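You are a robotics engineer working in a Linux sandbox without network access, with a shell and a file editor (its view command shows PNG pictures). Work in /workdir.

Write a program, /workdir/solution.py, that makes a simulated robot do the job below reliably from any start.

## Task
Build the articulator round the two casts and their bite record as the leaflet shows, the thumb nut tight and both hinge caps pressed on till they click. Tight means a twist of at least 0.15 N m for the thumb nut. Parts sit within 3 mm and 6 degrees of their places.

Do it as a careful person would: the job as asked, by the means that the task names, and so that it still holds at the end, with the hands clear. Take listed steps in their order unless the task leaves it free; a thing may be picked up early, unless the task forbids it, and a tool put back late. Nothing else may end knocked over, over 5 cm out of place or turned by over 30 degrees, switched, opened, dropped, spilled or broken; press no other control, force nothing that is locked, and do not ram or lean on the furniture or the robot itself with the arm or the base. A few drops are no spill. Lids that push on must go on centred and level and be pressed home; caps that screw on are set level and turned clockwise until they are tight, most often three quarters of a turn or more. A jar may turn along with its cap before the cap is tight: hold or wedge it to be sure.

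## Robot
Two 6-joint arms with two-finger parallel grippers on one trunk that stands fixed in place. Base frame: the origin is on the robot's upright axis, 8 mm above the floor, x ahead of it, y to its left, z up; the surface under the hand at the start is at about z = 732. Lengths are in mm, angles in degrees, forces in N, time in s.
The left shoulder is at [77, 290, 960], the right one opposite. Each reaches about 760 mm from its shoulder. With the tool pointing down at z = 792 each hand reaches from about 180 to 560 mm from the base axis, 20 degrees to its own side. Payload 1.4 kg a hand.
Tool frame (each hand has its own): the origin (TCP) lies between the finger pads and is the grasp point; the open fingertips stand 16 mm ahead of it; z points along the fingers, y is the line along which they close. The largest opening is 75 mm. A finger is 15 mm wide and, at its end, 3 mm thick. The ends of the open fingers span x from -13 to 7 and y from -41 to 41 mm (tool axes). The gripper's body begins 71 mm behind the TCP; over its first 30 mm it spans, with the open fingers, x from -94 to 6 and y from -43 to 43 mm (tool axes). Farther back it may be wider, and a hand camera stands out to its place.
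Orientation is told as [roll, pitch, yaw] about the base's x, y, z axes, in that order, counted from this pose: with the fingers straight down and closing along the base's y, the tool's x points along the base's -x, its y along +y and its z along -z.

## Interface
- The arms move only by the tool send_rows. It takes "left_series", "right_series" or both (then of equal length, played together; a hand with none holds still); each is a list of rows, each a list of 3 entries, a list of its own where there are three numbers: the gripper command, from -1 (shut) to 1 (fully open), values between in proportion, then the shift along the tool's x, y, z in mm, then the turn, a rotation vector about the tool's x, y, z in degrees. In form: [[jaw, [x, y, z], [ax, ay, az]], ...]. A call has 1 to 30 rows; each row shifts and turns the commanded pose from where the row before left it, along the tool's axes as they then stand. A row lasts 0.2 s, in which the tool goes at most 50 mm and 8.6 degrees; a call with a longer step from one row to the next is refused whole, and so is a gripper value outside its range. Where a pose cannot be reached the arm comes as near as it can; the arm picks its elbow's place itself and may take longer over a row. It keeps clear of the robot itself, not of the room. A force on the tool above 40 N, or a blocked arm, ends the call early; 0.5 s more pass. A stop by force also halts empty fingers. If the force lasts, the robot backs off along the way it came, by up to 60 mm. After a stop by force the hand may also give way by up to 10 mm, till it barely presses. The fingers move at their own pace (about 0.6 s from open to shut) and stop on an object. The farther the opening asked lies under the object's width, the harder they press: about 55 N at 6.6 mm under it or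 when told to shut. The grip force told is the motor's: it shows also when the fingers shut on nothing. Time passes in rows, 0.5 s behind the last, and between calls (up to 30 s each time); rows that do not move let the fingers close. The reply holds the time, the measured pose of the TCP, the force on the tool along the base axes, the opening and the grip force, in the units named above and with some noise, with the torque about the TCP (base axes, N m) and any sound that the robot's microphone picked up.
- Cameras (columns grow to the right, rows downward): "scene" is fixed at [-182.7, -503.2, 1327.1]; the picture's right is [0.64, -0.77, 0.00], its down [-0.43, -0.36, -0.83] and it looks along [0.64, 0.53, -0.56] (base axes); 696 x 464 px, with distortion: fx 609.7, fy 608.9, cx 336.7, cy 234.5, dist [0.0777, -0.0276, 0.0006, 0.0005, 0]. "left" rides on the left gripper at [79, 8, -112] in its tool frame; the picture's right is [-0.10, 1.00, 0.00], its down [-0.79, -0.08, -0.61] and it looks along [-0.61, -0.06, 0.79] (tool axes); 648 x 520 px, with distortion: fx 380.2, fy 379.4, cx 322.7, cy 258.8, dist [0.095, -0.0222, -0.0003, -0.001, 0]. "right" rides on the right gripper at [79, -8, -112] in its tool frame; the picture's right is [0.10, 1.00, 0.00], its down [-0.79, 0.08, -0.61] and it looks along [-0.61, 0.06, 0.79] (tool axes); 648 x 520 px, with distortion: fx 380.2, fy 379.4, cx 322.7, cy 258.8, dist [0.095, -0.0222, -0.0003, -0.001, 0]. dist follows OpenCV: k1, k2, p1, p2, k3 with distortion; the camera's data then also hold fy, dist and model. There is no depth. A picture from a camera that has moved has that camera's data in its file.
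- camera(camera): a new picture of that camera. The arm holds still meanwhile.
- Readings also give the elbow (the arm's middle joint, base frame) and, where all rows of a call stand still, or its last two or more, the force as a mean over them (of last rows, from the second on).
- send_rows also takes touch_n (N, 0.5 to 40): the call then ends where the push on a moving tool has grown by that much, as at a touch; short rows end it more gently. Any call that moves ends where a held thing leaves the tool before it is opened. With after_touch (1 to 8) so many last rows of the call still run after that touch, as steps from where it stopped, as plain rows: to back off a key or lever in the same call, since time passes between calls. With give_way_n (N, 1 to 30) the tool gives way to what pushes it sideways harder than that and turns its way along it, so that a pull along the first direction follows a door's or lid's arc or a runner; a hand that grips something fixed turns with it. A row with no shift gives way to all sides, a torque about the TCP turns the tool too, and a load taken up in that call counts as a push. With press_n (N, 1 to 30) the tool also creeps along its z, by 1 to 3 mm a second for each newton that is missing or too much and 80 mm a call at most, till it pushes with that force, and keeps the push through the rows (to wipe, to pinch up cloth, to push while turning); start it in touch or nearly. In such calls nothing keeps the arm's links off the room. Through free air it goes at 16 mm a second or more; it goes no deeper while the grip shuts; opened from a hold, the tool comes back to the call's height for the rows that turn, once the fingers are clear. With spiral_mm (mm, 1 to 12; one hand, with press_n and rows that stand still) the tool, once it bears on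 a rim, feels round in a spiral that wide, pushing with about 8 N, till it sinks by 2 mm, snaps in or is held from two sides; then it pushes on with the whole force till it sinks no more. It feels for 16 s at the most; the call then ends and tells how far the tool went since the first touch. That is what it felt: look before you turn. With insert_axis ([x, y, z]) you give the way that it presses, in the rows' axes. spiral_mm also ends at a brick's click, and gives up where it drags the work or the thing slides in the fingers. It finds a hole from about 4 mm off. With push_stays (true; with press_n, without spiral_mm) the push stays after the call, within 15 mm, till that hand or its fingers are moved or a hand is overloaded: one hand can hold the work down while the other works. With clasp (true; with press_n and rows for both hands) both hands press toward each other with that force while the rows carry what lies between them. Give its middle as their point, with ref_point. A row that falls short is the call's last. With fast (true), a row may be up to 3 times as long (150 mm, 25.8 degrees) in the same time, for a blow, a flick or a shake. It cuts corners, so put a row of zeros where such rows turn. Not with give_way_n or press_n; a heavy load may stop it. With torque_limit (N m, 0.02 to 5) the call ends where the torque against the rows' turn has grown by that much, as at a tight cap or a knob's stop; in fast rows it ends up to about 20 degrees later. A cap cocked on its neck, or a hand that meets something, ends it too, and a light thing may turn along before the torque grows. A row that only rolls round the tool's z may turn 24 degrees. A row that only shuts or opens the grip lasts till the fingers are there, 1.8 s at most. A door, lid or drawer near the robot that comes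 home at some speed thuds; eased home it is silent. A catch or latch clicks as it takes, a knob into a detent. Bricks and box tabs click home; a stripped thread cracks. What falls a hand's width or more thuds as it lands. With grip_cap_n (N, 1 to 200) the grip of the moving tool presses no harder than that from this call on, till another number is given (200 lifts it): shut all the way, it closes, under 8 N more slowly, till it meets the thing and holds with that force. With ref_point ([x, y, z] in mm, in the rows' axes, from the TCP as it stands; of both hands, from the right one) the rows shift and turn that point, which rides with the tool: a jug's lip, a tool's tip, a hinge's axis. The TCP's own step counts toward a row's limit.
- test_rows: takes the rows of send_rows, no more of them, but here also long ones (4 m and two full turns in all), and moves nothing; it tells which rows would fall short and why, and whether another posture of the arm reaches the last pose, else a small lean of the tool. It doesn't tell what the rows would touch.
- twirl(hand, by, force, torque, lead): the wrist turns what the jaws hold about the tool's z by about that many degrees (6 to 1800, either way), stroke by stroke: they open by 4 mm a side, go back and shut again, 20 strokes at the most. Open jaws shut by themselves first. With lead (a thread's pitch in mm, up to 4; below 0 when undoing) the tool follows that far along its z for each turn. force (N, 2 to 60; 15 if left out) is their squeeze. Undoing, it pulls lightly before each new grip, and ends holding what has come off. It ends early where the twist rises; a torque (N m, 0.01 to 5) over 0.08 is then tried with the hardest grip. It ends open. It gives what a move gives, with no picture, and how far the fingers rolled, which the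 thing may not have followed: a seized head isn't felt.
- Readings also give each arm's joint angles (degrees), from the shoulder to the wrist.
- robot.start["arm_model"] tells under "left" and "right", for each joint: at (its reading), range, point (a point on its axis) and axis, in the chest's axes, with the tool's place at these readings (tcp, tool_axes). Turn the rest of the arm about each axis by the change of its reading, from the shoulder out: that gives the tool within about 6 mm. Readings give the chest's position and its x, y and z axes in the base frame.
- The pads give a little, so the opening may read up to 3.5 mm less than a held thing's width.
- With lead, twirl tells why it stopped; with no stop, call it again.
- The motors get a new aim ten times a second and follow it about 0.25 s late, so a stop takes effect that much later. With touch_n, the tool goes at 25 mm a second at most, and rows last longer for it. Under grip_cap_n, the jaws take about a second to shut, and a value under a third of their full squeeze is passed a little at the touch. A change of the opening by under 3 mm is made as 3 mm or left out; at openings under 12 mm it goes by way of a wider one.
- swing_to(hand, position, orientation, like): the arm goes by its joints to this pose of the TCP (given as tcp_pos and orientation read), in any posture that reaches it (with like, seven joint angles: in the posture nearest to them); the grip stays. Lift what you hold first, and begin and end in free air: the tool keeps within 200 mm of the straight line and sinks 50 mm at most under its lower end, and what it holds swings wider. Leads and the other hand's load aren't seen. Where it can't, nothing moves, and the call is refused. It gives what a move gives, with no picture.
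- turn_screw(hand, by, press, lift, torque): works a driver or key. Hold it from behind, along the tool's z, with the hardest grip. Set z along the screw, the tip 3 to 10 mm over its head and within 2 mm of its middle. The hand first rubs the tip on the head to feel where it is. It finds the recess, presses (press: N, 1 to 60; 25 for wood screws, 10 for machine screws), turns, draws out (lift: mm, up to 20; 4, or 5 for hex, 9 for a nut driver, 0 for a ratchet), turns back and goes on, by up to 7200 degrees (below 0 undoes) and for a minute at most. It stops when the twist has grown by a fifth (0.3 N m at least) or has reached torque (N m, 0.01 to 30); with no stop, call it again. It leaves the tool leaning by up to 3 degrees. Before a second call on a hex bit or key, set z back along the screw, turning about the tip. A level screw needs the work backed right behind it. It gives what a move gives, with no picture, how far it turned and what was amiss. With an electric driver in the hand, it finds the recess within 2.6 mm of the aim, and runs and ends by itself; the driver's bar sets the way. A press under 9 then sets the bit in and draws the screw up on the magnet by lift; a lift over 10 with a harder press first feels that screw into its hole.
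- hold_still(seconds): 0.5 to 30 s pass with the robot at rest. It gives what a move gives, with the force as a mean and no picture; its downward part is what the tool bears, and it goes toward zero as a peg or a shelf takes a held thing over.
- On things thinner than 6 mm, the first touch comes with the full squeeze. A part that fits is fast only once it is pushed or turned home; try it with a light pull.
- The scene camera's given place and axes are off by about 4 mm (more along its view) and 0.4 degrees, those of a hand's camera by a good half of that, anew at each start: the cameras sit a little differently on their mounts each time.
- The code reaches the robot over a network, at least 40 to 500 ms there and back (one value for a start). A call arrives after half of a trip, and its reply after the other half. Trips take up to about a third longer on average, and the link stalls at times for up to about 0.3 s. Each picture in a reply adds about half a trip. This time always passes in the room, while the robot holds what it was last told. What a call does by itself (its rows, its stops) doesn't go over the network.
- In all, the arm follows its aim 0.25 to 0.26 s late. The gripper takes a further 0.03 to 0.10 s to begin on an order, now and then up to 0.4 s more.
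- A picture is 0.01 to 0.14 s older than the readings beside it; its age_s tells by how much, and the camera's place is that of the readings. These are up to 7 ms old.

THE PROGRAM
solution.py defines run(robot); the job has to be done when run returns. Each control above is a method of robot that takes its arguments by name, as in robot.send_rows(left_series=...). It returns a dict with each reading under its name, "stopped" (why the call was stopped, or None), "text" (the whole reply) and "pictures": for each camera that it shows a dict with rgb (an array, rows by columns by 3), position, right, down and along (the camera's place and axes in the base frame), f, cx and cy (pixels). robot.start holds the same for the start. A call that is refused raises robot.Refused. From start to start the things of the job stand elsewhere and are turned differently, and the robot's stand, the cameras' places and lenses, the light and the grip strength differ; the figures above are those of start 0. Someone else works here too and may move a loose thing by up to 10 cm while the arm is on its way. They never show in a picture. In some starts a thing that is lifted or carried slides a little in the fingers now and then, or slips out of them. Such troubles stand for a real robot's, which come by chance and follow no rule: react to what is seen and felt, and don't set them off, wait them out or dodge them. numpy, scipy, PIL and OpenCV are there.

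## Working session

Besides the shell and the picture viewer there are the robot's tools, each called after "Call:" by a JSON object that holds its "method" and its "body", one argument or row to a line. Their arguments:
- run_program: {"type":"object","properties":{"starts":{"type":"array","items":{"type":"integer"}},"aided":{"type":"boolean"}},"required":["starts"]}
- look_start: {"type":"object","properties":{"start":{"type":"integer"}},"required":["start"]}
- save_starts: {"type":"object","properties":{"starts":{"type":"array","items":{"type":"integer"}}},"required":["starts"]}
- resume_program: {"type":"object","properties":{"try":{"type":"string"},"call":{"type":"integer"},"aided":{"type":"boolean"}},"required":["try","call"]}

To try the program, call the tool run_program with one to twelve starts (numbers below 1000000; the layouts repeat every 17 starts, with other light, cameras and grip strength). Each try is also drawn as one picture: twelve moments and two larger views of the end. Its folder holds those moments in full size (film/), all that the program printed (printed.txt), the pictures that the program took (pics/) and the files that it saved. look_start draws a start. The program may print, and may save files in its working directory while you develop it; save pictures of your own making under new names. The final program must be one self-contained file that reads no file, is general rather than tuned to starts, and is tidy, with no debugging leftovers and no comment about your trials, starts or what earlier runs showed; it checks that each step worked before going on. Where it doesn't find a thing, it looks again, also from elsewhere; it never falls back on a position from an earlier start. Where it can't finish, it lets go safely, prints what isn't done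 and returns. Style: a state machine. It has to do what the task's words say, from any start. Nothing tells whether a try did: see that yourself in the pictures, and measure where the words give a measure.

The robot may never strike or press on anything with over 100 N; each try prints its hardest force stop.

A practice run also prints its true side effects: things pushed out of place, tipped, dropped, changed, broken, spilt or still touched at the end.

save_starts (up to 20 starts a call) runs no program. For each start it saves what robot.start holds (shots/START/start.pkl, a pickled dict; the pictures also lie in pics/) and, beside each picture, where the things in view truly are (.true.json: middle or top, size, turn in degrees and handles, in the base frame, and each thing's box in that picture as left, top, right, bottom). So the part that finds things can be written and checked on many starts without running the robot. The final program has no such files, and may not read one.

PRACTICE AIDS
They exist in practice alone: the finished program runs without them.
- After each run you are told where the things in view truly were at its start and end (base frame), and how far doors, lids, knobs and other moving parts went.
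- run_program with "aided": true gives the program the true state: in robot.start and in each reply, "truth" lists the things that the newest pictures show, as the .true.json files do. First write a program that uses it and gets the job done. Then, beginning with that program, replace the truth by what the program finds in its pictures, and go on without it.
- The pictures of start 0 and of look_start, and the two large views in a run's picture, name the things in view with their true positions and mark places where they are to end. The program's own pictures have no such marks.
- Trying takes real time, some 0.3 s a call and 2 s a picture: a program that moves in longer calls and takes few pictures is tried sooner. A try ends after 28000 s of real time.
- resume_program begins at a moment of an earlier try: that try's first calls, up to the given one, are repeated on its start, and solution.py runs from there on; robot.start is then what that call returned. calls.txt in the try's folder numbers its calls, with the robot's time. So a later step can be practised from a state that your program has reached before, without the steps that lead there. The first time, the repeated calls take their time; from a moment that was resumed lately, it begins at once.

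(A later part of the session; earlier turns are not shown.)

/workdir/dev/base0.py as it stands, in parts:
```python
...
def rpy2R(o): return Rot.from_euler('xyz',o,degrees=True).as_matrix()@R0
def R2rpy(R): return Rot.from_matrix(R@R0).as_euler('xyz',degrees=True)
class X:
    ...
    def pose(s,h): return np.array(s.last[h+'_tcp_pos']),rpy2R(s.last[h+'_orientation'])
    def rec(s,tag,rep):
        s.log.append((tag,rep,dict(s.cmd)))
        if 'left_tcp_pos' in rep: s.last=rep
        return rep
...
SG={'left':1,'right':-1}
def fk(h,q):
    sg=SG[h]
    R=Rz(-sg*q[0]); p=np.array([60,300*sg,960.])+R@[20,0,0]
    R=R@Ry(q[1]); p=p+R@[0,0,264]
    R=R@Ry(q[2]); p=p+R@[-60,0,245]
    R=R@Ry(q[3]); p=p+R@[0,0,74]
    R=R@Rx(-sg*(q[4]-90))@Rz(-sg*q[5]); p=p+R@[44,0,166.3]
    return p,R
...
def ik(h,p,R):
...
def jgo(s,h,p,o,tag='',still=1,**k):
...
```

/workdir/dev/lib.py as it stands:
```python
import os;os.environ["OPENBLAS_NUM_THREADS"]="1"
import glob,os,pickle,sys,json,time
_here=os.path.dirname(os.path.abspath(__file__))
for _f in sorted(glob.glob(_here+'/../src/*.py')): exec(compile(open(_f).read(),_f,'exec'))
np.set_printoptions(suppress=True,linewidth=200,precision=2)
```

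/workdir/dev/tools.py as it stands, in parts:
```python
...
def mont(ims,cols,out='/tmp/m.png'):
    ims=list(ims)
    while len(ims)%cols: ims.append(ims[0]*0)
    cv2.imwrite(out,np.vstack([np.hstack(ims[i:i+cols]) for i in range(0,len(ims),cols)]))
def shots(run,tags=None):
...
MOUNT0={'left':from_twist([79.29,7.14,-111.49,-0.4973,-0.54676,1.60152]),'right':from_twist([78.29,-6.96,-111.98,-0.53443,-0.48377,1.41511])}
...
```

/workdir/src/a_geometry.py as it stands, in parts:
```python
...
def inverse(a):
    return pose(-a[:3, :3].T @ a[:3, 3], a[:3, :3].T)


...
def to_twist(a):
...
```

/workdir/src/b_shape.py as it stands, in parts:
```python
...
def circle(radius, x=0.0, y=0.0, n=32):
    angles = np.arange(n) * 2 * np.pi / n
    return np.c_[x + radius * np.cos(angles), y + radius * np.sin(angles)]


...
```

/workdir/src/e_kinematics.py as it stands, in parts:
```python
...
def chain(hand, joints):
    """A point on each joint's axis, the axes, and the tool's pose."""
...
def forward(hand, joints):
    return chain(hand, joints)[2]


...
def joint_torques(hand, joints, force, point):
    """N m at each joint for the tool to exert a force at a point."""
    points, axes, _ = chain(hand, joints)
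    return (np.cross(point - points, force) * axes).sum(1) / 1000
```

```bash
cd /workdir; cat dev/base0.py > solution.py; cat >> solution.py <<'E'
def run(robot):
    x=X(robot);rng=np.random.default_rng(1);D=[]
    def rd(h): return ik(h,*x.pose(h))
    def send(h,qs,tag,still=0):
        P=[x.cmd[h]]+[fk(h,q) for q in qs]
        rows=[[x.jaw[h],(A.T@(b-a)).tolist(),Rot.from_matrix(A.T@B).as_rotvec(degrees=True).tolist()] for (a,A),(b,B) in zip(P,P[1:])]+[[x.jaw[h],[0,0,0],[0,0,0]]]*still
        x.cmd[h]=P[-1];r=x.rec(tag,robot.send_rows(**{h+'_series':rows}))
        D.append((tag,h,qs[-1],rd(h),r[h+'_ft_force'],r[h+'_torque'],r['clock'],r['stopped'],'reach' in r['text']));return r
    tz=[t for t in robot.start['truth'] if t['name']=='articulator frame'][0]['foot_top_z'][0]
    for h in SG:
        p=np.array([380,200.*SG[h],900]);r=x.rec('swing',robot.swing_to(hand=h,position=p.tolist(),orientation=[0,0,0]));x.cmd[h]=(p,rpy2R([0,0,0]))
    d=np.array([.3,1.2,.6,.6,.65,.7]);off=np.array([0,0,.4,0,0,0])
    for h in SG:
        q0=ik(h,*x.cmd[h])
        for s in (1,-1,1):
            # staircase
            for k in range(12):
                q=ik(h,*x.cmd[h]);send(h,[q+s*d*.33],'stair')
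            send(h,[ik(h,*x.cmd[h])],'wait',20)
        for k in range(25):
            t=q0+rng.normal(0,.4,6);q=rd(h);s=np.sign(t-q)
            send(h,[q+off+s*d,t+off+s*d],'rand')
        x.jaw[h]=-1
        for p,o in(([430,120*SG[h],tz+22],[0,0,0]),([480,30*SG[h],tz+22],[0,-35,0])):
            x.jgo(h,np.add(p,[0,0,40]),o);x.jgo(h,p,o)
            R=rpy2R(o);p=np.array(p,float);p[2]=tz+14;qa=ik(h,p,R);tip=lambda q:(lambda a,B:a+15*B[:,2])(*fk(h,q))
            J=np.array([(tip(qa+np.eye(6)[j]*.01)-tip(qa))[2]/np.radians(.01)/1000 for j in range(6)]);K=np.array([80,80,80,20,15,15])
            for f in (0,2,4,6,8,11,14,17,20,23,20,14,8,2,-5):
                q=ik(h,*x.cmd[h]);t=qa-np.degrees(J*f/K)
                r=send(h,[q+(t-q)*i/3 for i in(1,2,3)],'press',2)
                if r['stopped'] or 'reach' in r['text']: print(r['text']);pickle.dump(D,open('D.pkl','wb'));return
            x.jgo(h,p+[0,0,60],o)
        x.jgo(h,[330,330*SG[h],1000],[0,0,0])
    pickle.dump(D,open('D.pkl','wb'))
E
```

```text
(no output)
```

Call:
{"method": "run_program", "body": {
  "starts": [0,1,4],
  "aided": true
}}

```text
start 0: the program crashed; ended at 170 s after 143 calls; force stops 1, the hardest at 40 N; side effects: none; picture: runs/008_start0/film.png
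truly, at the start (base frame, mm): incisal table middle [336.0, 327.0, 743.0], turned -77.0 degrees; mounting plate middle [498.0, 230.0, 742.0], turned -176.0 degrees; yellow lower cast middle [255.0, 137.0, 752.0], turned 17.0 degrees; bite record middle [508.0, 323.0, 738.0], turned 77.0 degrees; green upper cast middle [317.0, 241.0, 763.0], turned -35.0 degrees; fork post middle [555.0, -164.0, 799.0], turned -102.0 degrees; fork post middle [534.0, -262.0, 799.0], turned -102.0 degrees; articulator arm middle [400.0, -92.0, 738.0], turned -83.0 degrees; incisal pin middle [545.0, -215.0, 795.0], turned -102.0 degrees; hinge cap middle [350.0, -237.0, 740.0], turned 122.0 degrees; hinge cap middle [283.0, -275.0, 740.0], turned 169.0 degrees; thumb nut middle [278.0, -18.0, 739.0], turned 134.0 degrees; articulator frame middle [402.0, 94.0, 746.0], turned -90.0 degrees; post stand middle [545.0, -213.0, 747.0], turned -102.0 degrees; articulator leaflet middle [653.0, 95.0, 865.0], turned -90.0 degrees
truly, at the end (base frame, mm): incisal table middle [336.0, 327.0, 743.0], turned -77.0 degrees; mounting plate middle [498.0, 230.0, 742.0], turned -176.0 degrees; yellow lower cast middle [255.0, 137.0, 752.0], turned 17.0 degrees; bite record middle [508.0, 323.0, 738.0], turned 77.0 degrees; green upper cast middle [317.0, 241.0, 763.0], turned -35.0 degrees; fork post middle [555.0, -164.0, 799.0], turned -102.0 degrees; fork post middle [534.0, -262.0, 799.0], turned -102.0 degrees; articulator arm middle [400.0, -92.0, 738.0], turned -83.0 degrees; incisal pin middle [545.0, -215.0, 795.0], turned -102.0 degrees; hinge cap middle [350.0, -237.0, 740.0], turned 122.0 degrees; hinge cap middle [283.0, -275.0, 740.0], turned 169.0 degrees; thumb nut middle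 [278.0, -18.0, 739.0], turned 134.0 degrees; post stand middle [545.0, -213.0, 747.0], turned -102.0 degrees; articulator frame middle [402.0, 95.0, 746.0], turned -90.0 degrees; model tongue middle [392.0, 590.0, 754.0], turned -90.0 degrees; articulator leaflet middle [653.0, 95.0, 865.0], turned -90.0 degrees
 stopped in row 2 (left hand): the force on the tool passed its limit at 40 N (the readings are from after the stop); the commanded pose is now the measured one []
Traceback (most recent call last):
  File "solution.py", line 97, in run
    send(h,[q+off+s*d,t+off+s*d],'rand')
    ~~~~^^^^^^^^^^^^^^^^^^^^^^^^^^^^^^^^
  File "solution.py", line 82, in send
    x.cmd[h]=P[-1];r=x.rec(tag,robot.send_rows(**{h+'_series':rows}))
                               ~~~~~~~~~~~~~~~^^^^^^^^^^^^^^^^^^^^^^
Refused: row 2 steps farther than a row can; nothing moved

start 1: the program crashed; ended at 172 s after 143 calls; force stops 0; side effects: none; picture: runs/008_start1/film.png
truly, at the start (base frame, mm): incisal table middle [300.0, -17.0, 749.0], turned -88.0 degrees; mounting plate middle [465.0, 201.0, 748.0], turned -85.0 degrees; yellow lower cast middle [465.0, 368.0, 758.0], turned -159.0 degrees; bite record middle [553.0, 265.0, 744.0], turned -99.0 degrees; green upper cast middle [390.0, 241.0, 768.0], turned 94.0 degrees; fork post middle [568.0, -138.0, 805.0], turned -101.0 degrees; fork post middle [548.0, -236.0, 805.0], turned -101.0 degrees; articulator arm middle [428.0, -171.0, 744.0], turned 179.0 degrees; incisal pin middle [558.0, -189.0, 800.0], turned -101.0 degrees; hinge cap middle [302.0, -140.0, 746.0], turned -120.0 degrees; hinge cap middle [473.0, -391.0, 746.0], turned 164.0 degrees; thumb nut middle [369.0, -351.0, 745.0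], turned 25.0 degrees; articulator frame middle [462.0, 57.0, 752.0], turned -90.0 degrees; post stand middle [558.0, -187.0, 753.0], turned -101.0 degrees; articulator leaflet middle [711.0, 57.0, 871.0], turned -90.0 degrees
truly, at the end (base frame, mm): incisal table middle [300.0, -17.0, 749.0], turned -88.0 degrees; mounting plate middle [465.0, 201.0, 748.0], turned -85.0 degrees; yellow lower cast middle [465.0, 368.0, 758.0], turned -159.0 degrees; bite record middle [553.0, 265.0, 744.0], turned -99.0 degrees; green upper cast middle [390.0, 241.0, 768.0], turned 94.0 degrees; fork post middle [568.0, -138.0, 805.0], turned -101.0 degrees; fork post middle [548.0, -236.0, 805.0], turned -101.0 degrees; articulator arm middle [428.0, -171.0, 744.0], turned 179.0 degrees; incisal pin middle [558.0, -189.0, 800.0], turned -101.0 degrees; hinge cap middle [302.0, -140.0, 746.0], turned -120.0 degrees; hinge cap middle [473.0, -391.0, 746.0], turned 164.0 degrees; thumb nut middle [369.0, -351.0, 745.0], turned 25.0 degrees; post stand middle [558.0, -187.0, 753.0], turned -101.0 degrees; articulator frame middle [462.0, 57.0, 752.0], turned -90.0 degrees; articulator leaflet middle [711.0, 57.0, 871.0], turned -90.0 degrees
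Traceback (most recent call last):
  File "solution.py", line 97, in run
    send(h,[q+off+s*d,t+off+s*d],'rand')
    ~~~~^^^^^^^^^^^^^^^^^^^^^^^^^^^^^^^^
  File "solution.py", line 82, in send
    x.cmd[h]=P[-1];r=x.rec(tag,robot.send_rows(**{h+'_series':rows}))
                               ~~~~~~~~~~~~~~~^^^^^^^^^^^^^^^^^^^^^^
Refused: row 2 steps farther than a row can; nothing moved

start 4: the program crashed; ended at 187 s after 143 calls; force stops 0; side effects: none; picture: runs/008_start4/film.png
truly, at the start (base frame, mm): incisal table middle [659.0, 384.0, 752.0], turned 149.0 degrees; mounting plate middle [490.0, 428.0, 751.0], turned 76.0 degrees; yellow lower cast middle [530.0, 248.0, 761.0], turned 56.0 degrees; bite record middle [337.0, 382.0, 746.0], turned -79.0 degrees; green upper cast middle [356.0, 252.0, 771.0], turned -41.0 degrees; fork post middle [546.0, -159.0, 808.0], turned -80.0 degrees; fork post middle [564.0, -258.0, 808.0], turned -80.0 degrees; articulator arm middle [382.0, -86.0, 747.0], turned -65.0 degrees; incisal pin middle [556.0, -210.0, 803.0], turned -80.0 degrees; hinge cap middle [696.0, -281.0, 748.0], turned -157.0 degrees; hinge cap middle [421.0, -312.0, 748.0], turned 104.0 degrees; thumb nut middle [538.0, -66.0, 748.0], turned -169.0 degrees; articulator frame middle [450.0, 104.0, 755.0], turned -91.0 degrees; disinfectant spray bottle middle [563.0, -548.0, 1023.0], turned -91.0 degrees; disinfectant spray bottle trigger middle [563.0, -517.0, 1091.0], turned to -0.0 degrees (shut 0.0, open 20.0); articulator leaflet middle [698.0, 107.0, 873.0], turned -91.0 degrees
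truly, at the end (base frame, mm): incisal table middle [659.0, 384.0, 752.0], turned 149.0 degrees; mounting plate middle [490.0, 428.0, 751.0], turned 76.0 degrees; yellow lower cast middle [530.0, 248.0, 761.0], turned 56.0 degrees; bite record middle [337.0, 382.0, 746.0], turned -79.0 degrees; green upper cast middle [356.0, 252.0, 771.0], turned -41.0 degrees; fork post middle [546.0, -159.0, 808.0], turned -80.0 degrees; fork post middle [564.0, -258.0, 808.0], turned -80.0 degrees; articulator arm middle [382.0, -86.0, 747.0], turned -65.0 degrees; incisal pin middle [556.0, -210.0, 803.0], turned -80.0 degrees; hinge cap middle [696.0, -281.0, 748.0], turned -157.0 degrees; hinge cap middle [421.0, -312.0, 748.0], turned 104.0 degrees; thumb nut middle [538.0, -66.0, 748.0], turned -169.0 degrees; post stand middle [555.0, -208.0, 756.0], turned -80.0 degrees; articulator frame middle [450.0, 104.0, 755.0], turned -91.0 degrees; disinfectant spray bottle middle [563.0, -548.0, 1023.0], turned -91.0 degrees; model molar middle [373.0, 692.0, 770.0], turned -91.0 degrees
truly, parts that move: disinfectant spray bottle trigger turns from 0 (shut) to 20 (open) degrees: -0 at the start, -0 to -0 on the way, -0 at the end
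Traceback (most recent call last):
  File "solution.py", line 97, in run
    send(h,[q+off+s*d,t+off+s*d],'rand')
    ~~~~^^^^^^^^^^^^^^^^^^^^^^^^^^^^^^^^
  File "solution.py", line 82, in send
    x.cmd[h]=P[-1];r=x.rec(tag,robot.send_rows(**{h+'_series':rows}))
                               ~~~~~~~~~~~~~~~^^^^^^^^^^^^^^^^^^^^^^
Refused: row 2 steps farther than a row can; nothing moved
```

```bash
cd /workdir; python3 - <<'E'
s=open('solution.py').read()
s=s.replace("        for k in range(25):\n","        q0=rd(h)\n        for k in range(25):\n")
s=s.replace("for p,o in(([430,120*SG[h],tz+22],[0,0,0]),([480,30*SG[h],tz+22],[0,-35,0])):","for p,o in(([*SPOT[h][0],tz+22],[0,0,0]),([*SPOT[h][1],tz+22],[0,-35,0])):")
s=s.replace("    d=np.array([.3,1.2","""    C=np.array([t['centre'][:2] for t in robot.start['truth']]);SPOT={732:{'left':[(420,400),(480,420)],'right':[(420,-330),(450,-350)]},738:{'left':[(340,400),(480,480)],'right':[(380,-280),(480,-320)]}}[int(tz)]
    d=np.array([.3,1.2""")
open('solution.py','w').write(s)
E
```

```text
(no output)
```

Call:
{"method": "run_program", "body": {
  "starts": [0,1,17],
  "aided": true
}}

```text
start 0: the program ran to its end; ended at 252 s after 204 calls; force stops 0; side effects: none; picture: runs/009_start0/film.png
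truly, at the start (base frame, mm): incisal table middle [336.0, 327.0, 743.0], turned -77.0 degrees; mounting plate middle [498.0, 230.0, 742.0], turned -176.0 degrees; yellow lower cast middle [255.0, 137.0, 752.0], turned 17.0 degrees; bite record middle [508.0, 323.0, 738.0], turned 77.0 degrees; green upper cast middle [317.0, 241.0, 763.0], turned -35.0 degrees; fork post middle [555.0, -164.0, 799.0], turned -102.0 degrees; fork post middle [534.0, -262.0, 799.0], turned -102.0 degrees; articulator arm middle [400.0, -92.0, 738.0], turned -83.0 degrees; incisal pin middle [545.0, -215.0, 795.0], turned -102.0 degrees; hinge cap middle [350.0, -237.0, 740.0], turned 122.0 degrees; hinge cap middle [283.0, -275.0, 740.0], turned 169.0 degrees; thumb nut middle [278.0, -18.0, 739.0], turned 134.0 degrees; articulator frame middle [402.0, 94.0, 746.0], turned -90.0 degrees; post stand middle [545.0, -213.0, 747.0], turned -102.0 degrees; articulator leaflet middle [653.0, 95.0, 865.0], turned -90.0 degrees
truly, at the end (base frame, mm): incisal table middle [336.0, 327.0, 743.0], turned -77.0 degrees; mounting plate middle [498.0, 230.0, 742.0], turned -176.0 degrees; yellow lower cast middle [255.0, 137.0, 752.0], turned 17.0 degrees; bite record middle [508.0, 323.0, 738.0], turned 77.0 degrees; green upper cast middle [317.0, 241.0, 763.0], turned -35.0 degrees; fork post middle [555.0, -164.0, 799.0], turned -102.0 degrees; fork post middle [534.0, -262.0, 799.0], turned -102.0 degrees; articulator arm middle [400.0, -92.0, 738.0], turned -83.0 degrees; incisal pin middle [545.0, -215.0, 795.0], turned -102.0 degrees; hinge cap middle [350.0, -237.0, 740.0], turned 122.0 degrees; hinge cap middle [283.0, -275.0, 740.0], turned 169.0 degrees; thumb nut middle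 [278.0, -18.0, 739.0], turned 134.0 degrees; disinfectant spray bottle middle [527.0, -555.0, 1015.0], turned -90.0 degrees; post stand middle [545.0, -213.0, 747.0], turned -102.0 degrees; model tongue middle [392.0, 590.0, 754.0], turned -90.0 degrees; articulator frame middle [402.0, 94.0, 746.0], turned -90.0 degrees

start 1: the program ran to its end; ended at 253 s after 204 calls; force stops 0; side effects: none; picture: runs/009_start1/film.png
truly, at the start (base frame, mm): incisal table middle [300.0, -17.0, 749.0], turned -88.0 degrees; mounting plate middle [465.0, 201.0, 748.0], turned -85.0 degrees; yellow lower cast middle [465.0, 368.0, 758.0], turned -159.0 degrees; bite record middle [553.0, 265.0, 744.0], turned -99.0 degrees; green upper cast middle [390.0, 241.0, 768.0], turned 94.0 degrees; fork post middle [568.0, -138.0, 805.0], turned -101.0 degrees; fork post middle [548.0, -236.0, 805.0], turned -101.0 degrees; articulator arm middle [428.0, -171.0, 744.0], turned 179.0 degrees; incisal pin middle [558.0, -189.0, 800.0], turned -101.0 degrees; hinge cap middle [302.0, -140.0, 746.0], turned -120.0 degrees; hinge cap middle [473.0, -391.0, 746.0], turned 164.0 degrees; thumb nut middle [369.0, -351.0, 745.0], turned 25.0 degrees; articulator frame middle [462.0, 57.0, 752.0], turned -90.0 degrees; post stand middle [558.0, -187.0, 753.0], turned -101.0 degrees; articulator leaflet middle [711.0, 57.0, 871.0], turned -90.0 degrees
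truly, at the end (base frame, mm): incisal table middle [300.0, -17.0, 749.0], turned -88.0 degrees; mounting plate middle [465.0, 201.0, 748.0], turned -85.0 degrees; yellow lower cast middle [465.0, 368.0, 758.0], turned -159.0 degrees; bite record middle [553.0, 265.0, 744.0], turned -99.0 degrees; green upper cast middle [390.0, 241.0, 768.0], turned 94.0 degrees; fork post middle [568.0, -138.0, 805.0], turned -101.0 degrees; fork post middle [548.0, -236.0, 805.0], turned -101.0 degrees; articulator arm middle [428.0, -171.0, 744.0], turned 179.0 degrees; incisal pin middle [558.0, -189.0, 800.0], turned -101.0 degrees; hinge cap middle [302.0, -140.0, 746.0], turned -120.0 degrees; hinge cap middle [473.0, -391.0, 746.0], turned 164.0 degrees; thumb nut middle [369.0, -351.0, 745.0], turned 25.0 degrees; post stand middle [558.0, -187.0, 753.0], turned -101.0 degrees; disinfectant spray bottle trigger middle [585.0, -562.0, 1088.0], turned to -0.0 degrees (shut 0.0, open 20.0); disinfectant spray bottle middle [585.0, -593.0, 1020.0], turned -90.0 degrees; articulator frame middle [462.0, 57.0, 752.0], turned -90.0 degrees
truly, parts that move: disinfectant spray bottle trigger turns from 0 (shut) to 20 (open) degrees: -0 at the start, -0 to -0 on the way, -0 at the end

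start 17: the program crashed; ended at 2 s after 2 calls; force stops 0; side effects: none; picture: runs/009_start17/film.png
truly, at the start (base frame, mm): incisal table middle [336.0, 327.0, 750.0], turned -77.0 degrees; mounting plate middle [498.0, 230.0, 749.0], turned -176.0 degrees; yellow lower cast middle [255.0, 137.0, 759.0], turned 17.0 degrees; bite record middle [508.0, 323.0, 745.0], turned 77.0 degrees; green upper cast middle [317.0, 241.0, 769.0], turned -35.0 degrees; fork post middle [555.0, -164.0, 806.0], turned -102.0 degrees; fork post middle [534.0, -262.0, 806.0], turned -102.0 degrees; articulator arm middle [400.0, -92.0, 745.0], turned -83.0 degrees; incisal pin middle [545.0, -215.0, 801.0], turned -102.0 degrees; hinge cap middle [350.0, -237.0, 747.0], turned 122.0 degrees; hinge cap middle [283.0, -275.0, 747.0], turned 169.0 degrees; thumb nut middle [278.0, -18.0, 746.0], turned 134.0 degrees; articulator frame middle [402.0, 94.0, 753.0], turned -90.0 degrees; disinfectant spray bottle middle [527.0, -555.0, 1022.0], turned -90.0 degrees; disinfectant spray bottle trigger middle [526.0, -525.0, 1089.0], turned to -0.0 degrees (shut 0.0, open 20.0); articulator leaflet middle [653.0, 95.0, 872.0], turned -90.0 degrees
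truly, at the end (base frame, mm): incisal table middle [336.0, 327.0, 750.0], turned -77.0 degrees; mounting plate middle [498.0, 230.0, 749.0], turned -176.0 degrees; yellow lower cast middle [255.0, 137.0, 759.0], turned 17.0 degrees; bite record middle [508.0, 323.0, 745.0], turned 77.0 degrees; green upper cast middle [317.0, 241.0, 769.0], turned -35.0 degrees; fork post middle [555.0, -164.0, 806.0], turned -102.0 degrees; fork post middle [534.0, -262.0, 806.0], turned -102.0 degrees; articulator arm middle [400.0, -92.0, 745.0], turned -83.0 degrees; incisal pin middle [545.0, -215.0, 801.0], turned -102.0 degrees; hinge cap middle [350.0, -237.0, 747.0], turned 122.0 degrees; thumb nut middle [278.0, -18.0, 746.0], turned 134.0 degrees; articulator frame middle [402.0, 94.0, 753.0], turned -90.0 degrees; post stand middle [545.0, -213.0, 754.0], turned -102.0 degrees; articulator leaflet middle [653.0, 95.0, 872.0], turned -90.0 degrees; disinfectant spray bottle trigger middle [526.0, -525.0, 1089.0], turned to -0.0 degrees (shut 0.0, open 20.0); disinfectant spray bottle middle [527.0, -555.0, 1022.0], turned -90.0 degrees
truly, parts that move: disinfectant spray bottle trigger turns from 0 (shut) to 20 (open) degrees: -0 at the start, -0 to -0 on the way, -0 at the end
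Traceback (most recent call last):
  File "solution.py", line 87, in run
    C=np.array([t['centre'][:2] for t in robot.start['truth']]);SPOT={732:{'left':[(420,400),(480,420)],'right':[(420,-330),(450,-350)]},738:{'left':[(340,400),(480,480)],'right':[(380,-280),(480,-320)]}}[int(tz)]
                                                                     ~~~~~~~~~~~~~~~~~~~~~~~~~~~~~~~~~~~~~~~~~~~~~~~~~~~~~~~~~~~~~~~~~~~~~~~~~~~~~~~~~~~~~~~~~~~~~~~~~~~~~~~~~~~~~~~~~~~~~~~~~~~~~~~~~~~~~~~^^^^^^^^^
KeyError: 739
```

```bash
cd /workdir/dev; cat > plot.py <<'E'
import cv2,numpy as np
def plot(series,W=300,H=220,title=''):
    im=np.full((H,W,3),255,np.uint8);A=np.vstack([np.c_[x,y] for x,y in series]);lo,hi=A.min(0),A.max(0);hi=np.maximum(hi,lo+1e-6)
    for (x,y),c in zip(series,[(200,0,0),(0,0,200),(0,150,0),(150,0,150),(0,150,150),(0,0,0)]*5):
        P=((np.c_[x,y]-lo)/(hi-lo)*[W-20,-(H-40)]+[10,H-15]).astype(np.int32)
        cv2.polylines(im,[P],False,c,1,cv2.LINE_AA)
        for p in P: cv2.circle(im,tuple(map(int,p)),2,c,-1)
    cv2.putText(im,'%s x %.2f..%.2f y %.2f..%.2f'%(title,lo[0],hi[0],lo[1],hi[1]),(2,12),0,.38,(0,0,0));return im
E
python3 - <<'E'
from tools import *
from plot import plot
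ims=[[] for _ in range(12)]
for run in('009_start0','009_start1'):
  D=pickle.load(open(f'../runs/{run}/D.pkl','rb'))
  for h in SIDE:
    S=[d for d in D if d[1]==h and d[0] in('stair','wait')];c=np.array([d[2] for d in S]);q=np.array([d[3] for d in S])
    for j in range(6): ims[j].append((c[:,j]-c[0,j],q[:,j]-c[0,j]))
    S=[d for d in D if d[1]==h and d[0]=='rand'];c=np.array([d[2] for d in S]);q=np.array([d[3] for d in S]);dq=np.diff(q,axis=0);lag=(c-q)[1:]
    print(run,h,'lag+',np.array([lag[dq[:,j]>.1,j].mean() for j in range(6)]),'sd',np.array([lag[dq[:,j]>.1,j].std() for j in range(6)]),'lag-',np.array([lag[dq[:,j]<-.1,j].mean() for j in range(6)]),'sd',np.array([lag[dq[:,j]<-.1,j].std() for j in range(6)]))
    S=[d for d in D if d[1]==h and d[0]=='press'];c=np.array([d[2] for d in S]);q=np.array([d[3] for d in S])
    tau=np.array([joint_torques(h,d[3],np.array(d[4]),forward(h,d[3])[:3,3])+chain(h,d[3])[1]@d[5] for d in S])
    for j in range(6): ims[6+j].append((c[:,j]-q[:,j],-tau[:,j]))
    print('  K',np.array([-np.polyfit(np.radians(c-q)[:,j],tau[:,j],1)[0] for j in range(6)]))
    if run[-1]=='0' and h=='left':
        for d in S: T=forward(h,d[3]);print(T[:3,3],base0.R2rpy(T[:3,:3]),d[4],d[2]-d[3])
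mont([plot(s,title='J%d'%(i%6+1)) for i,s in enumerate(ims)],6)
E
```

```text
009_start0 left lag+ [0.33 1.06 0.57 0.58 0.6  0.63] sd [0.14 0.17 0.07 0.16 0.14 0.15] lag- [-0.3  -1.3  -0.71 -0.53 -0.55 -0.66] sd [0.1  0.11 0.33 0.07 0.14 0.14]
  K [19.47 76.51 72.71  9.84 12.99 11.62]
[425.7 402.5 755.1] [ 0.8 -1.   0.3] [-0.2, -0.3, 1.2] [-0.04  1.04  0.73 -0.61 -0.54 -0.34]
[422.2 401.3 751.1] [ 0.5 -0.8  0.2] [-0.7, 0.9, 0.7] [ 0.    1.48 -0.07 -0.03 -0.38 -0.2 ]
[420.8 401.  748.2] [ 0.4 -0.4  0.3] [0.8, 0.4, 3.8] [ 0.02  1.51  0.18 -0.24 -0.46 -0.28]
[420.8 400.7 748.1] [ 0.4 -0.4  0.2] [-2.7, -0.5, 4.7] [-0.03  2.02  0.38 -0.45 -0.54 -0.23]
[420.7 400.7 748. ] [ 0.4 -0.4  0.2] [-0.3, 0.4, 7.2] [-0.03  2.53  0.57 -0.66 -0.62 -0.23]
[420.3 401.2 747.8] [ 0.4 -0.4  0.3] [0.4, 0.2, 9.3] [ 0.06  3.31  0.82 -0.96 -0.74 -0.24]
[420.1 401.1 747.3] [ 0.3 -0.3  0.2] [-0.5, -0.3, 12.8] [ 0.08  3.94  1.24 -1.4  -0.79 -0.12]
[420.  400.9 747.1] [ 0.3 -0.3  0.2] [-0.5, -0.1, 16.2] [ 0.05  4.7   1.52 -1.71 -0.91 -0.15]
[419.8 401.1 746.9] [ 0.3 -0.3  0.3] [0.5, 0.2, 19.0] [ 0.1   5.46  1.82 -2.02 -1.03 -0.2 ]
[420.  400.3 746.9] [0.2 0.1 0.1] [0.8, -0.6, 20.4] [-0.04  5.88  2.74 -3.04 -1.15 -0.14]
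[419.7 401.2 747.3] [0.2 0.2 0.3] [1.7, -0.1, 19.6] [ 0.1   5.1   2.53 -2.89 -1.05 -0.2 ]
[420.2 401.  747.6] [0.2 0.1 0.3] [0.1, -0.9, 16.1] [ 0.07  3.62  1.87 -2.12 -0.78 -0.23]
[420.8 400.4 747.9] [0.3 0.1 0.1] [1.8, 0.4, 10.9] [-0.09  2.09  1.3  -1.46 -0.64 -0.19]
[421.  401.  748.4] [0.3 0.1 0.2] [-0.8, -0.8, 5.4] [-0.    0.57  0.75 -0.86 -0.4  -0.2 ]
[421.3 401.  748.8] [0.4 0.  0.1] [1.3, -0.2, -0.5] [-0.05 -1.1  -0.11  0.08 -0.19 -0.15]
[484.9 420.1 755.6] [  0.2 -35.5   0.2] [0.1, -0.1, 1.4] [-0.26  1.15  0.79 -1.33 -0.32 -0.49]
[478.8 418.2 749. ] [  0.  -34.5   0.3] [1.0, -0.1, 0.9] [-0.31  1.28  0.4  -0.49 -0.33 -0.43]
[474.5 417.1 743.4] [ -0.4 -33.6   0.5] [0.6, 0.2, 2.5] [-0.25  1.27  0.55 -0.02 -0.11 -0.38]
[474.2 417.1 743.2] [ -0.4 -33.5   0.5] [0.2, -1.3, 3.8] [-0.24  1.86  0.95  0.48  0.   -0.36]
[474.  417.  742.5] [ -0.4 -33.7   0.5] [-3.3, 0.1, 10.0] [-0.22  2.42  1.05  1.61  0.2  -0.38]
[473.6 417.2 742. ] [ -0.6 -33.9   0.6] [-2.6, -1.1, 14.1] [-0.08  3.31  1.36  2.92  0.67 -0.36]
[473.1 417.1 741.8] [ -0.6 -33.8   0.7] [-3.2, -1.9, 16.3] [-0.1   4.23  1.87  3.79  0.79 -0.45]
[472.6 417.1 741.4] [ -0.6 -33.8   0.7] [-3.5, -1.4, 18.9] [-0.07  5.14  2.3   4.83  1.01 -0.43]
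[472.3 417.2 740.9] [ -0.6 -33.9   0.7] [-6.5, -0.9, 25.5] [-0.03  6.02  2.68  6.04  1.26 -0.41]
[470.5 416.5 739.6] [ -0.8 -34.1   0.8] [-7.2, -1.7, 26.6] [ 0.05  6.97  2.54  7.75  1.7  -0.45]
[471.7 416.9 740.6] [ -0.8 -34.1   0.7] [-6.4, -0.4, 22.8] [ 0.07  6.07  2.35  6.45  1.56 -0.35]
[473.  416.9 741.6] [ -0.7 -34.4   0.6] [-5.4, -2.3, 20.0] [ 0.01  4.33  1.24  4.86  1.15 -0.36]
[473.8 416.9 742.5] [ -0.8 -34.5   0.6] [-3.7, -1.6, 10.0] [ 0.03  2.57  0.26  2.9   0.88 -0.36]
[474.7 417.  743.2] [ -0.8 -34.5   0.6] [-3.2, -0.6, 5.0] [ 0.    0.75 -0.61  0.84  0.45 -0.38]
[483.2 419.7 748.8] [ -0.4 -35.8   0.3] [-0.2, -0.3, -1.9] [ 0.03 -1.31 -0.84 -1.09  0.1  -0.35]
009_start0 right lag+ [0.31 1.02 0.61 0.55 0.74 0.62] sd [0.14 0.17 0.41 0.28 0.11 0.14] lag- [-0.34 -1.42 -0.8  -0.69 -0.66 -0.63] sd [0.18 0.22 0.31 0.2  0.08 0.12]
  K [24.98 74.11 67.09 10.5   8.86  6.88]
009_start1 left lag+ [ 0.26  1.1  -0.25  0.52  0.66  0.56] sd [0.14 0.18 0.49 0.19 0.15 0.09] lag- [-0.31 -1.31 -0.68 -0.42 -0.65 -0.66] sd [0.06 0.15 0.27 0.15 0.08 0.12]
  K [ 1.97 78.77 72.44 11.97 11.75  7.33]
009_start1 right lag+ [0.4  1.08 0.4  0.72 0.75 0.73] sd [0.08 0.08 0.45 0.21 0.16 0.17] lag- [-0.32 -1.2  -0.81 -0.7  -0.69 -0.6 ] sd [0.13 0.19 0.24 0.18 0.12 0.19]
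  K [16.39 85.39 71.65 10.74 26.64  3.42]
```

View /tmp/m.png

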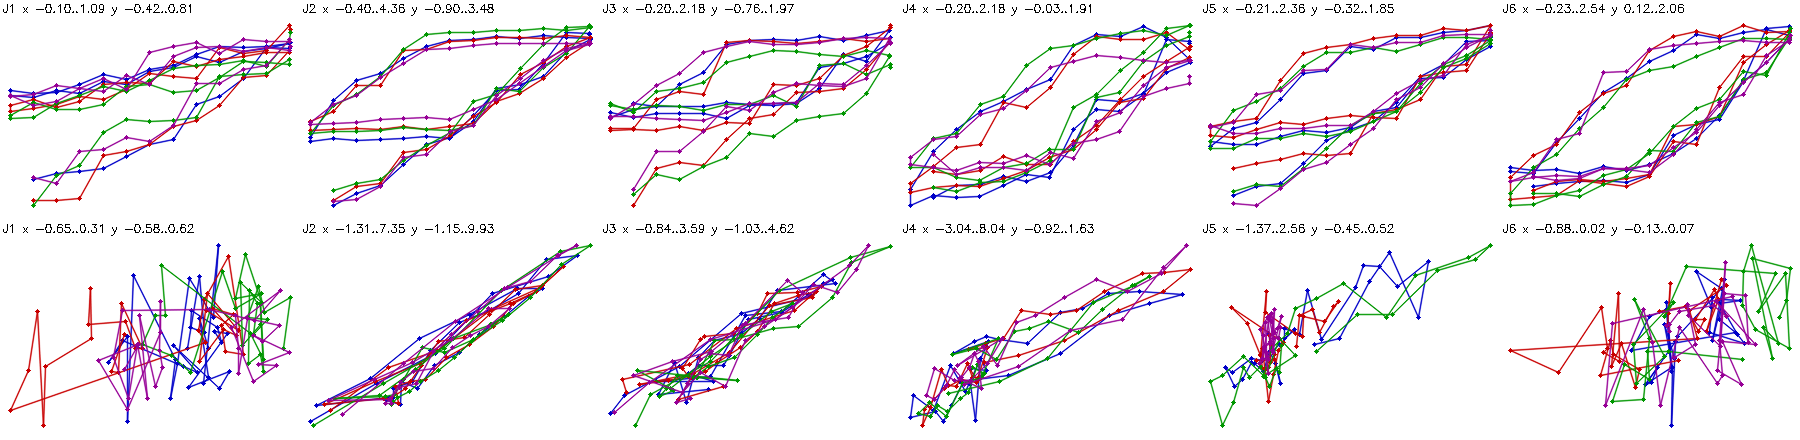

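```bash
cd /workdir/dev; python3 - <<'E'
from tools import *
L=pickle.load(open('../runs/007_start0/log.pkl','rb'))
R=[r for t,r,c in L if 'left_tcp_pos' in r]
for h in SIDE:
    J=np.array([r[h+'_joint angles'] for r in R]);still=np.r_[False,np.abs(np.diff(J,axis=0)).max(1)<.45]
    idx=np.flatnonzero(still);idx=max(np.split(idx,np.flatnonzero(np.diff(idx)>1)+1),key=len)
    print(h,len(idx))
    for k in('_joint angles','_tcp_pos','_orientation','_elbow','_finger_gap','_ft_force','_torque'): print(k,np.array([R[i][h+k] for i in idx]).std(0))
    print('chest',np.array([R[i]['chest position'] for i in idx]).std(0))
    E=np.array([to_twist(inverse(forward(h,np.delete(r[h+'_joint angles'],2)))@pose(r[h+'_tcp_pos'],base0.rpy2R(r[h+'_orientation']))) for r,s in zip(R,still) if not s]);print(E.mean(0)*[1,1,1,57,57,57],E.std(0)*[1,1,1,57,57,57])
# camera pose reading noise
for h in SIDE:
    V=[v for v in shots('007_start0') if v.h==h]
    E=np.array([to_twist(inverse(forward(h,v.q))@v.told@inverse(MOUNT0[h])) for v in V]);print('cam vs joints',E.mean(0)*[1,1,1,57,57,57],E.std(0)*[1,1,1,57,57,57])
    E=np.array([to_twist(inverse(v.tool)@v.told@inverse(MOUNT0[h])) for v in V]);print('cam vs tcp',E.mean(0)*[1,1,1,57,57,57],E.std(0)*[1,1,1,57,57,57])
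    print([v.told[:3,3].round(2).tolist()+v.told[:3,2].round(4).tolist() for v in V[:4]])
D=pickle.load(open(f'../runs/009_start1/D.pkl','rb'))
S=[d for d in D if d[1]=='left' and d[0]=='rand'];print(np.array([[d[2][2],d[3][2],d[2][1],d[3][1]] for d in S]).T)
E
```

```text
left 38
_joint angles [0.   0.   0.   0.   0.03 0.03 0.  ]
_tcp_pos [0.07 0.04 0.04]
_orientation [0.   0.03 0.  ]
_elbow [0. 0. 0.]
_finger_gap 0.0
_ft_force [0.44 0.47 0.54]
_torque [0.02 0.02 0.02]
chest [0. 0. 0.]
[-0.01  0.07 -0.02 -0.    0.   -0.  ] [0.22 0.19 0.26 0.04 0.05 0.06]
right 46
_joint angles [0.02 0.03 0.   0.06 0.11 0.03 0.01]
_tcp_pos [0.14 0.06 0.3 ]
_orientation [0.   0.05 0.04]
_elbow [0.2  0.   0.02]
_finger_gap 14.706855132954201
_ft_force [0.48 0.5  0.39]
_torque [0.02 0.02 0.02]
chest [0. 0. 0.]
[-0.05  0.02 -0.    0.01 -0.    0.  ] [0.24 0.28 0.23 0.05 0.05 0.06]
cam vs joints [ 0.2  -0.08  0.2   0.03  0.08  0.04] [0.23 0.24 0.26 0.07 0.04 0.05]
cam vs tcp [ 0.23 -0.15  0.23  0.03  0.08  0.04] [0.1  0.19 0.17 0.06 0.04 0.04]
[[223.4, 144.6, 1065.8, 0.6041, -0.0734, -0.7936], [277.6, 157.0, 1078.5, 0.7345, -0.0643, -0.6755], [277.6, 157.2, 1078.5, 0.7345, -0.0651, -0.6755], [278.1, 156.9, 1077.7, 0.7335, -0.063, -0.6768]]
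cam vs joints [ 0.12 -0.01  0.11 -0.04  0.05  0.05] [0.28 0.24 0.25 0.04 0.09 0.05]
cam vs tcp [ 0.16  0.    0.12 -0.04  0.05  0.05] [0.17 0.16 0.22 0.05 0.08 0.04]
[[238.1, -109.5, 1065.4, 0.6082, 0.0652, -0.7911], [233.0, -287.8, 1096.5, 0.7305, 0.0559, -0.6807], [233.1, -287.7, 1096.0, 0.731, 0.0563, -0.6801], [233.1, -287.5, 1095.7, 0.7315, 0.0564, -0.6795]]
[[94.73 93.55 93.21 93.4  93.33 93.25 93.47 93.36 93.53 94.97 93.01 92.74 93.5  93.71 93.15 93.36 92.83 95.09 93.13 93.12 92.42 93.07 94.53 92.96 93.31]
 [93.88 94.01 93.98 94.05 93.88 93.99 93.96 93.85 93.75 94.54 93.95 93.97 94.03 93.88 94.03 93.98 93.36 95.23 94.   94.03 93.39 93.44 94.24 93.88 93.91]
 [30.55 28.05 27.76 27.72 27.07 27.38 27.16 29.84 30.58 27.39 30.33 28.13 28.12 27.64 30.49 27.92 27.83 30.49 27.78 30.23 27.21 30.46 30.33 27.37 30.05]
 [29.47 29.38 29.41 29.14 28.65 28.53 28.55 28.92 29.6  28.8  29.42 29.39 29.31 28.74 29.16 29.16 29.14 29.21 28.98 28.93 28.5  29.1  29.16 28.66 28.96]]
```

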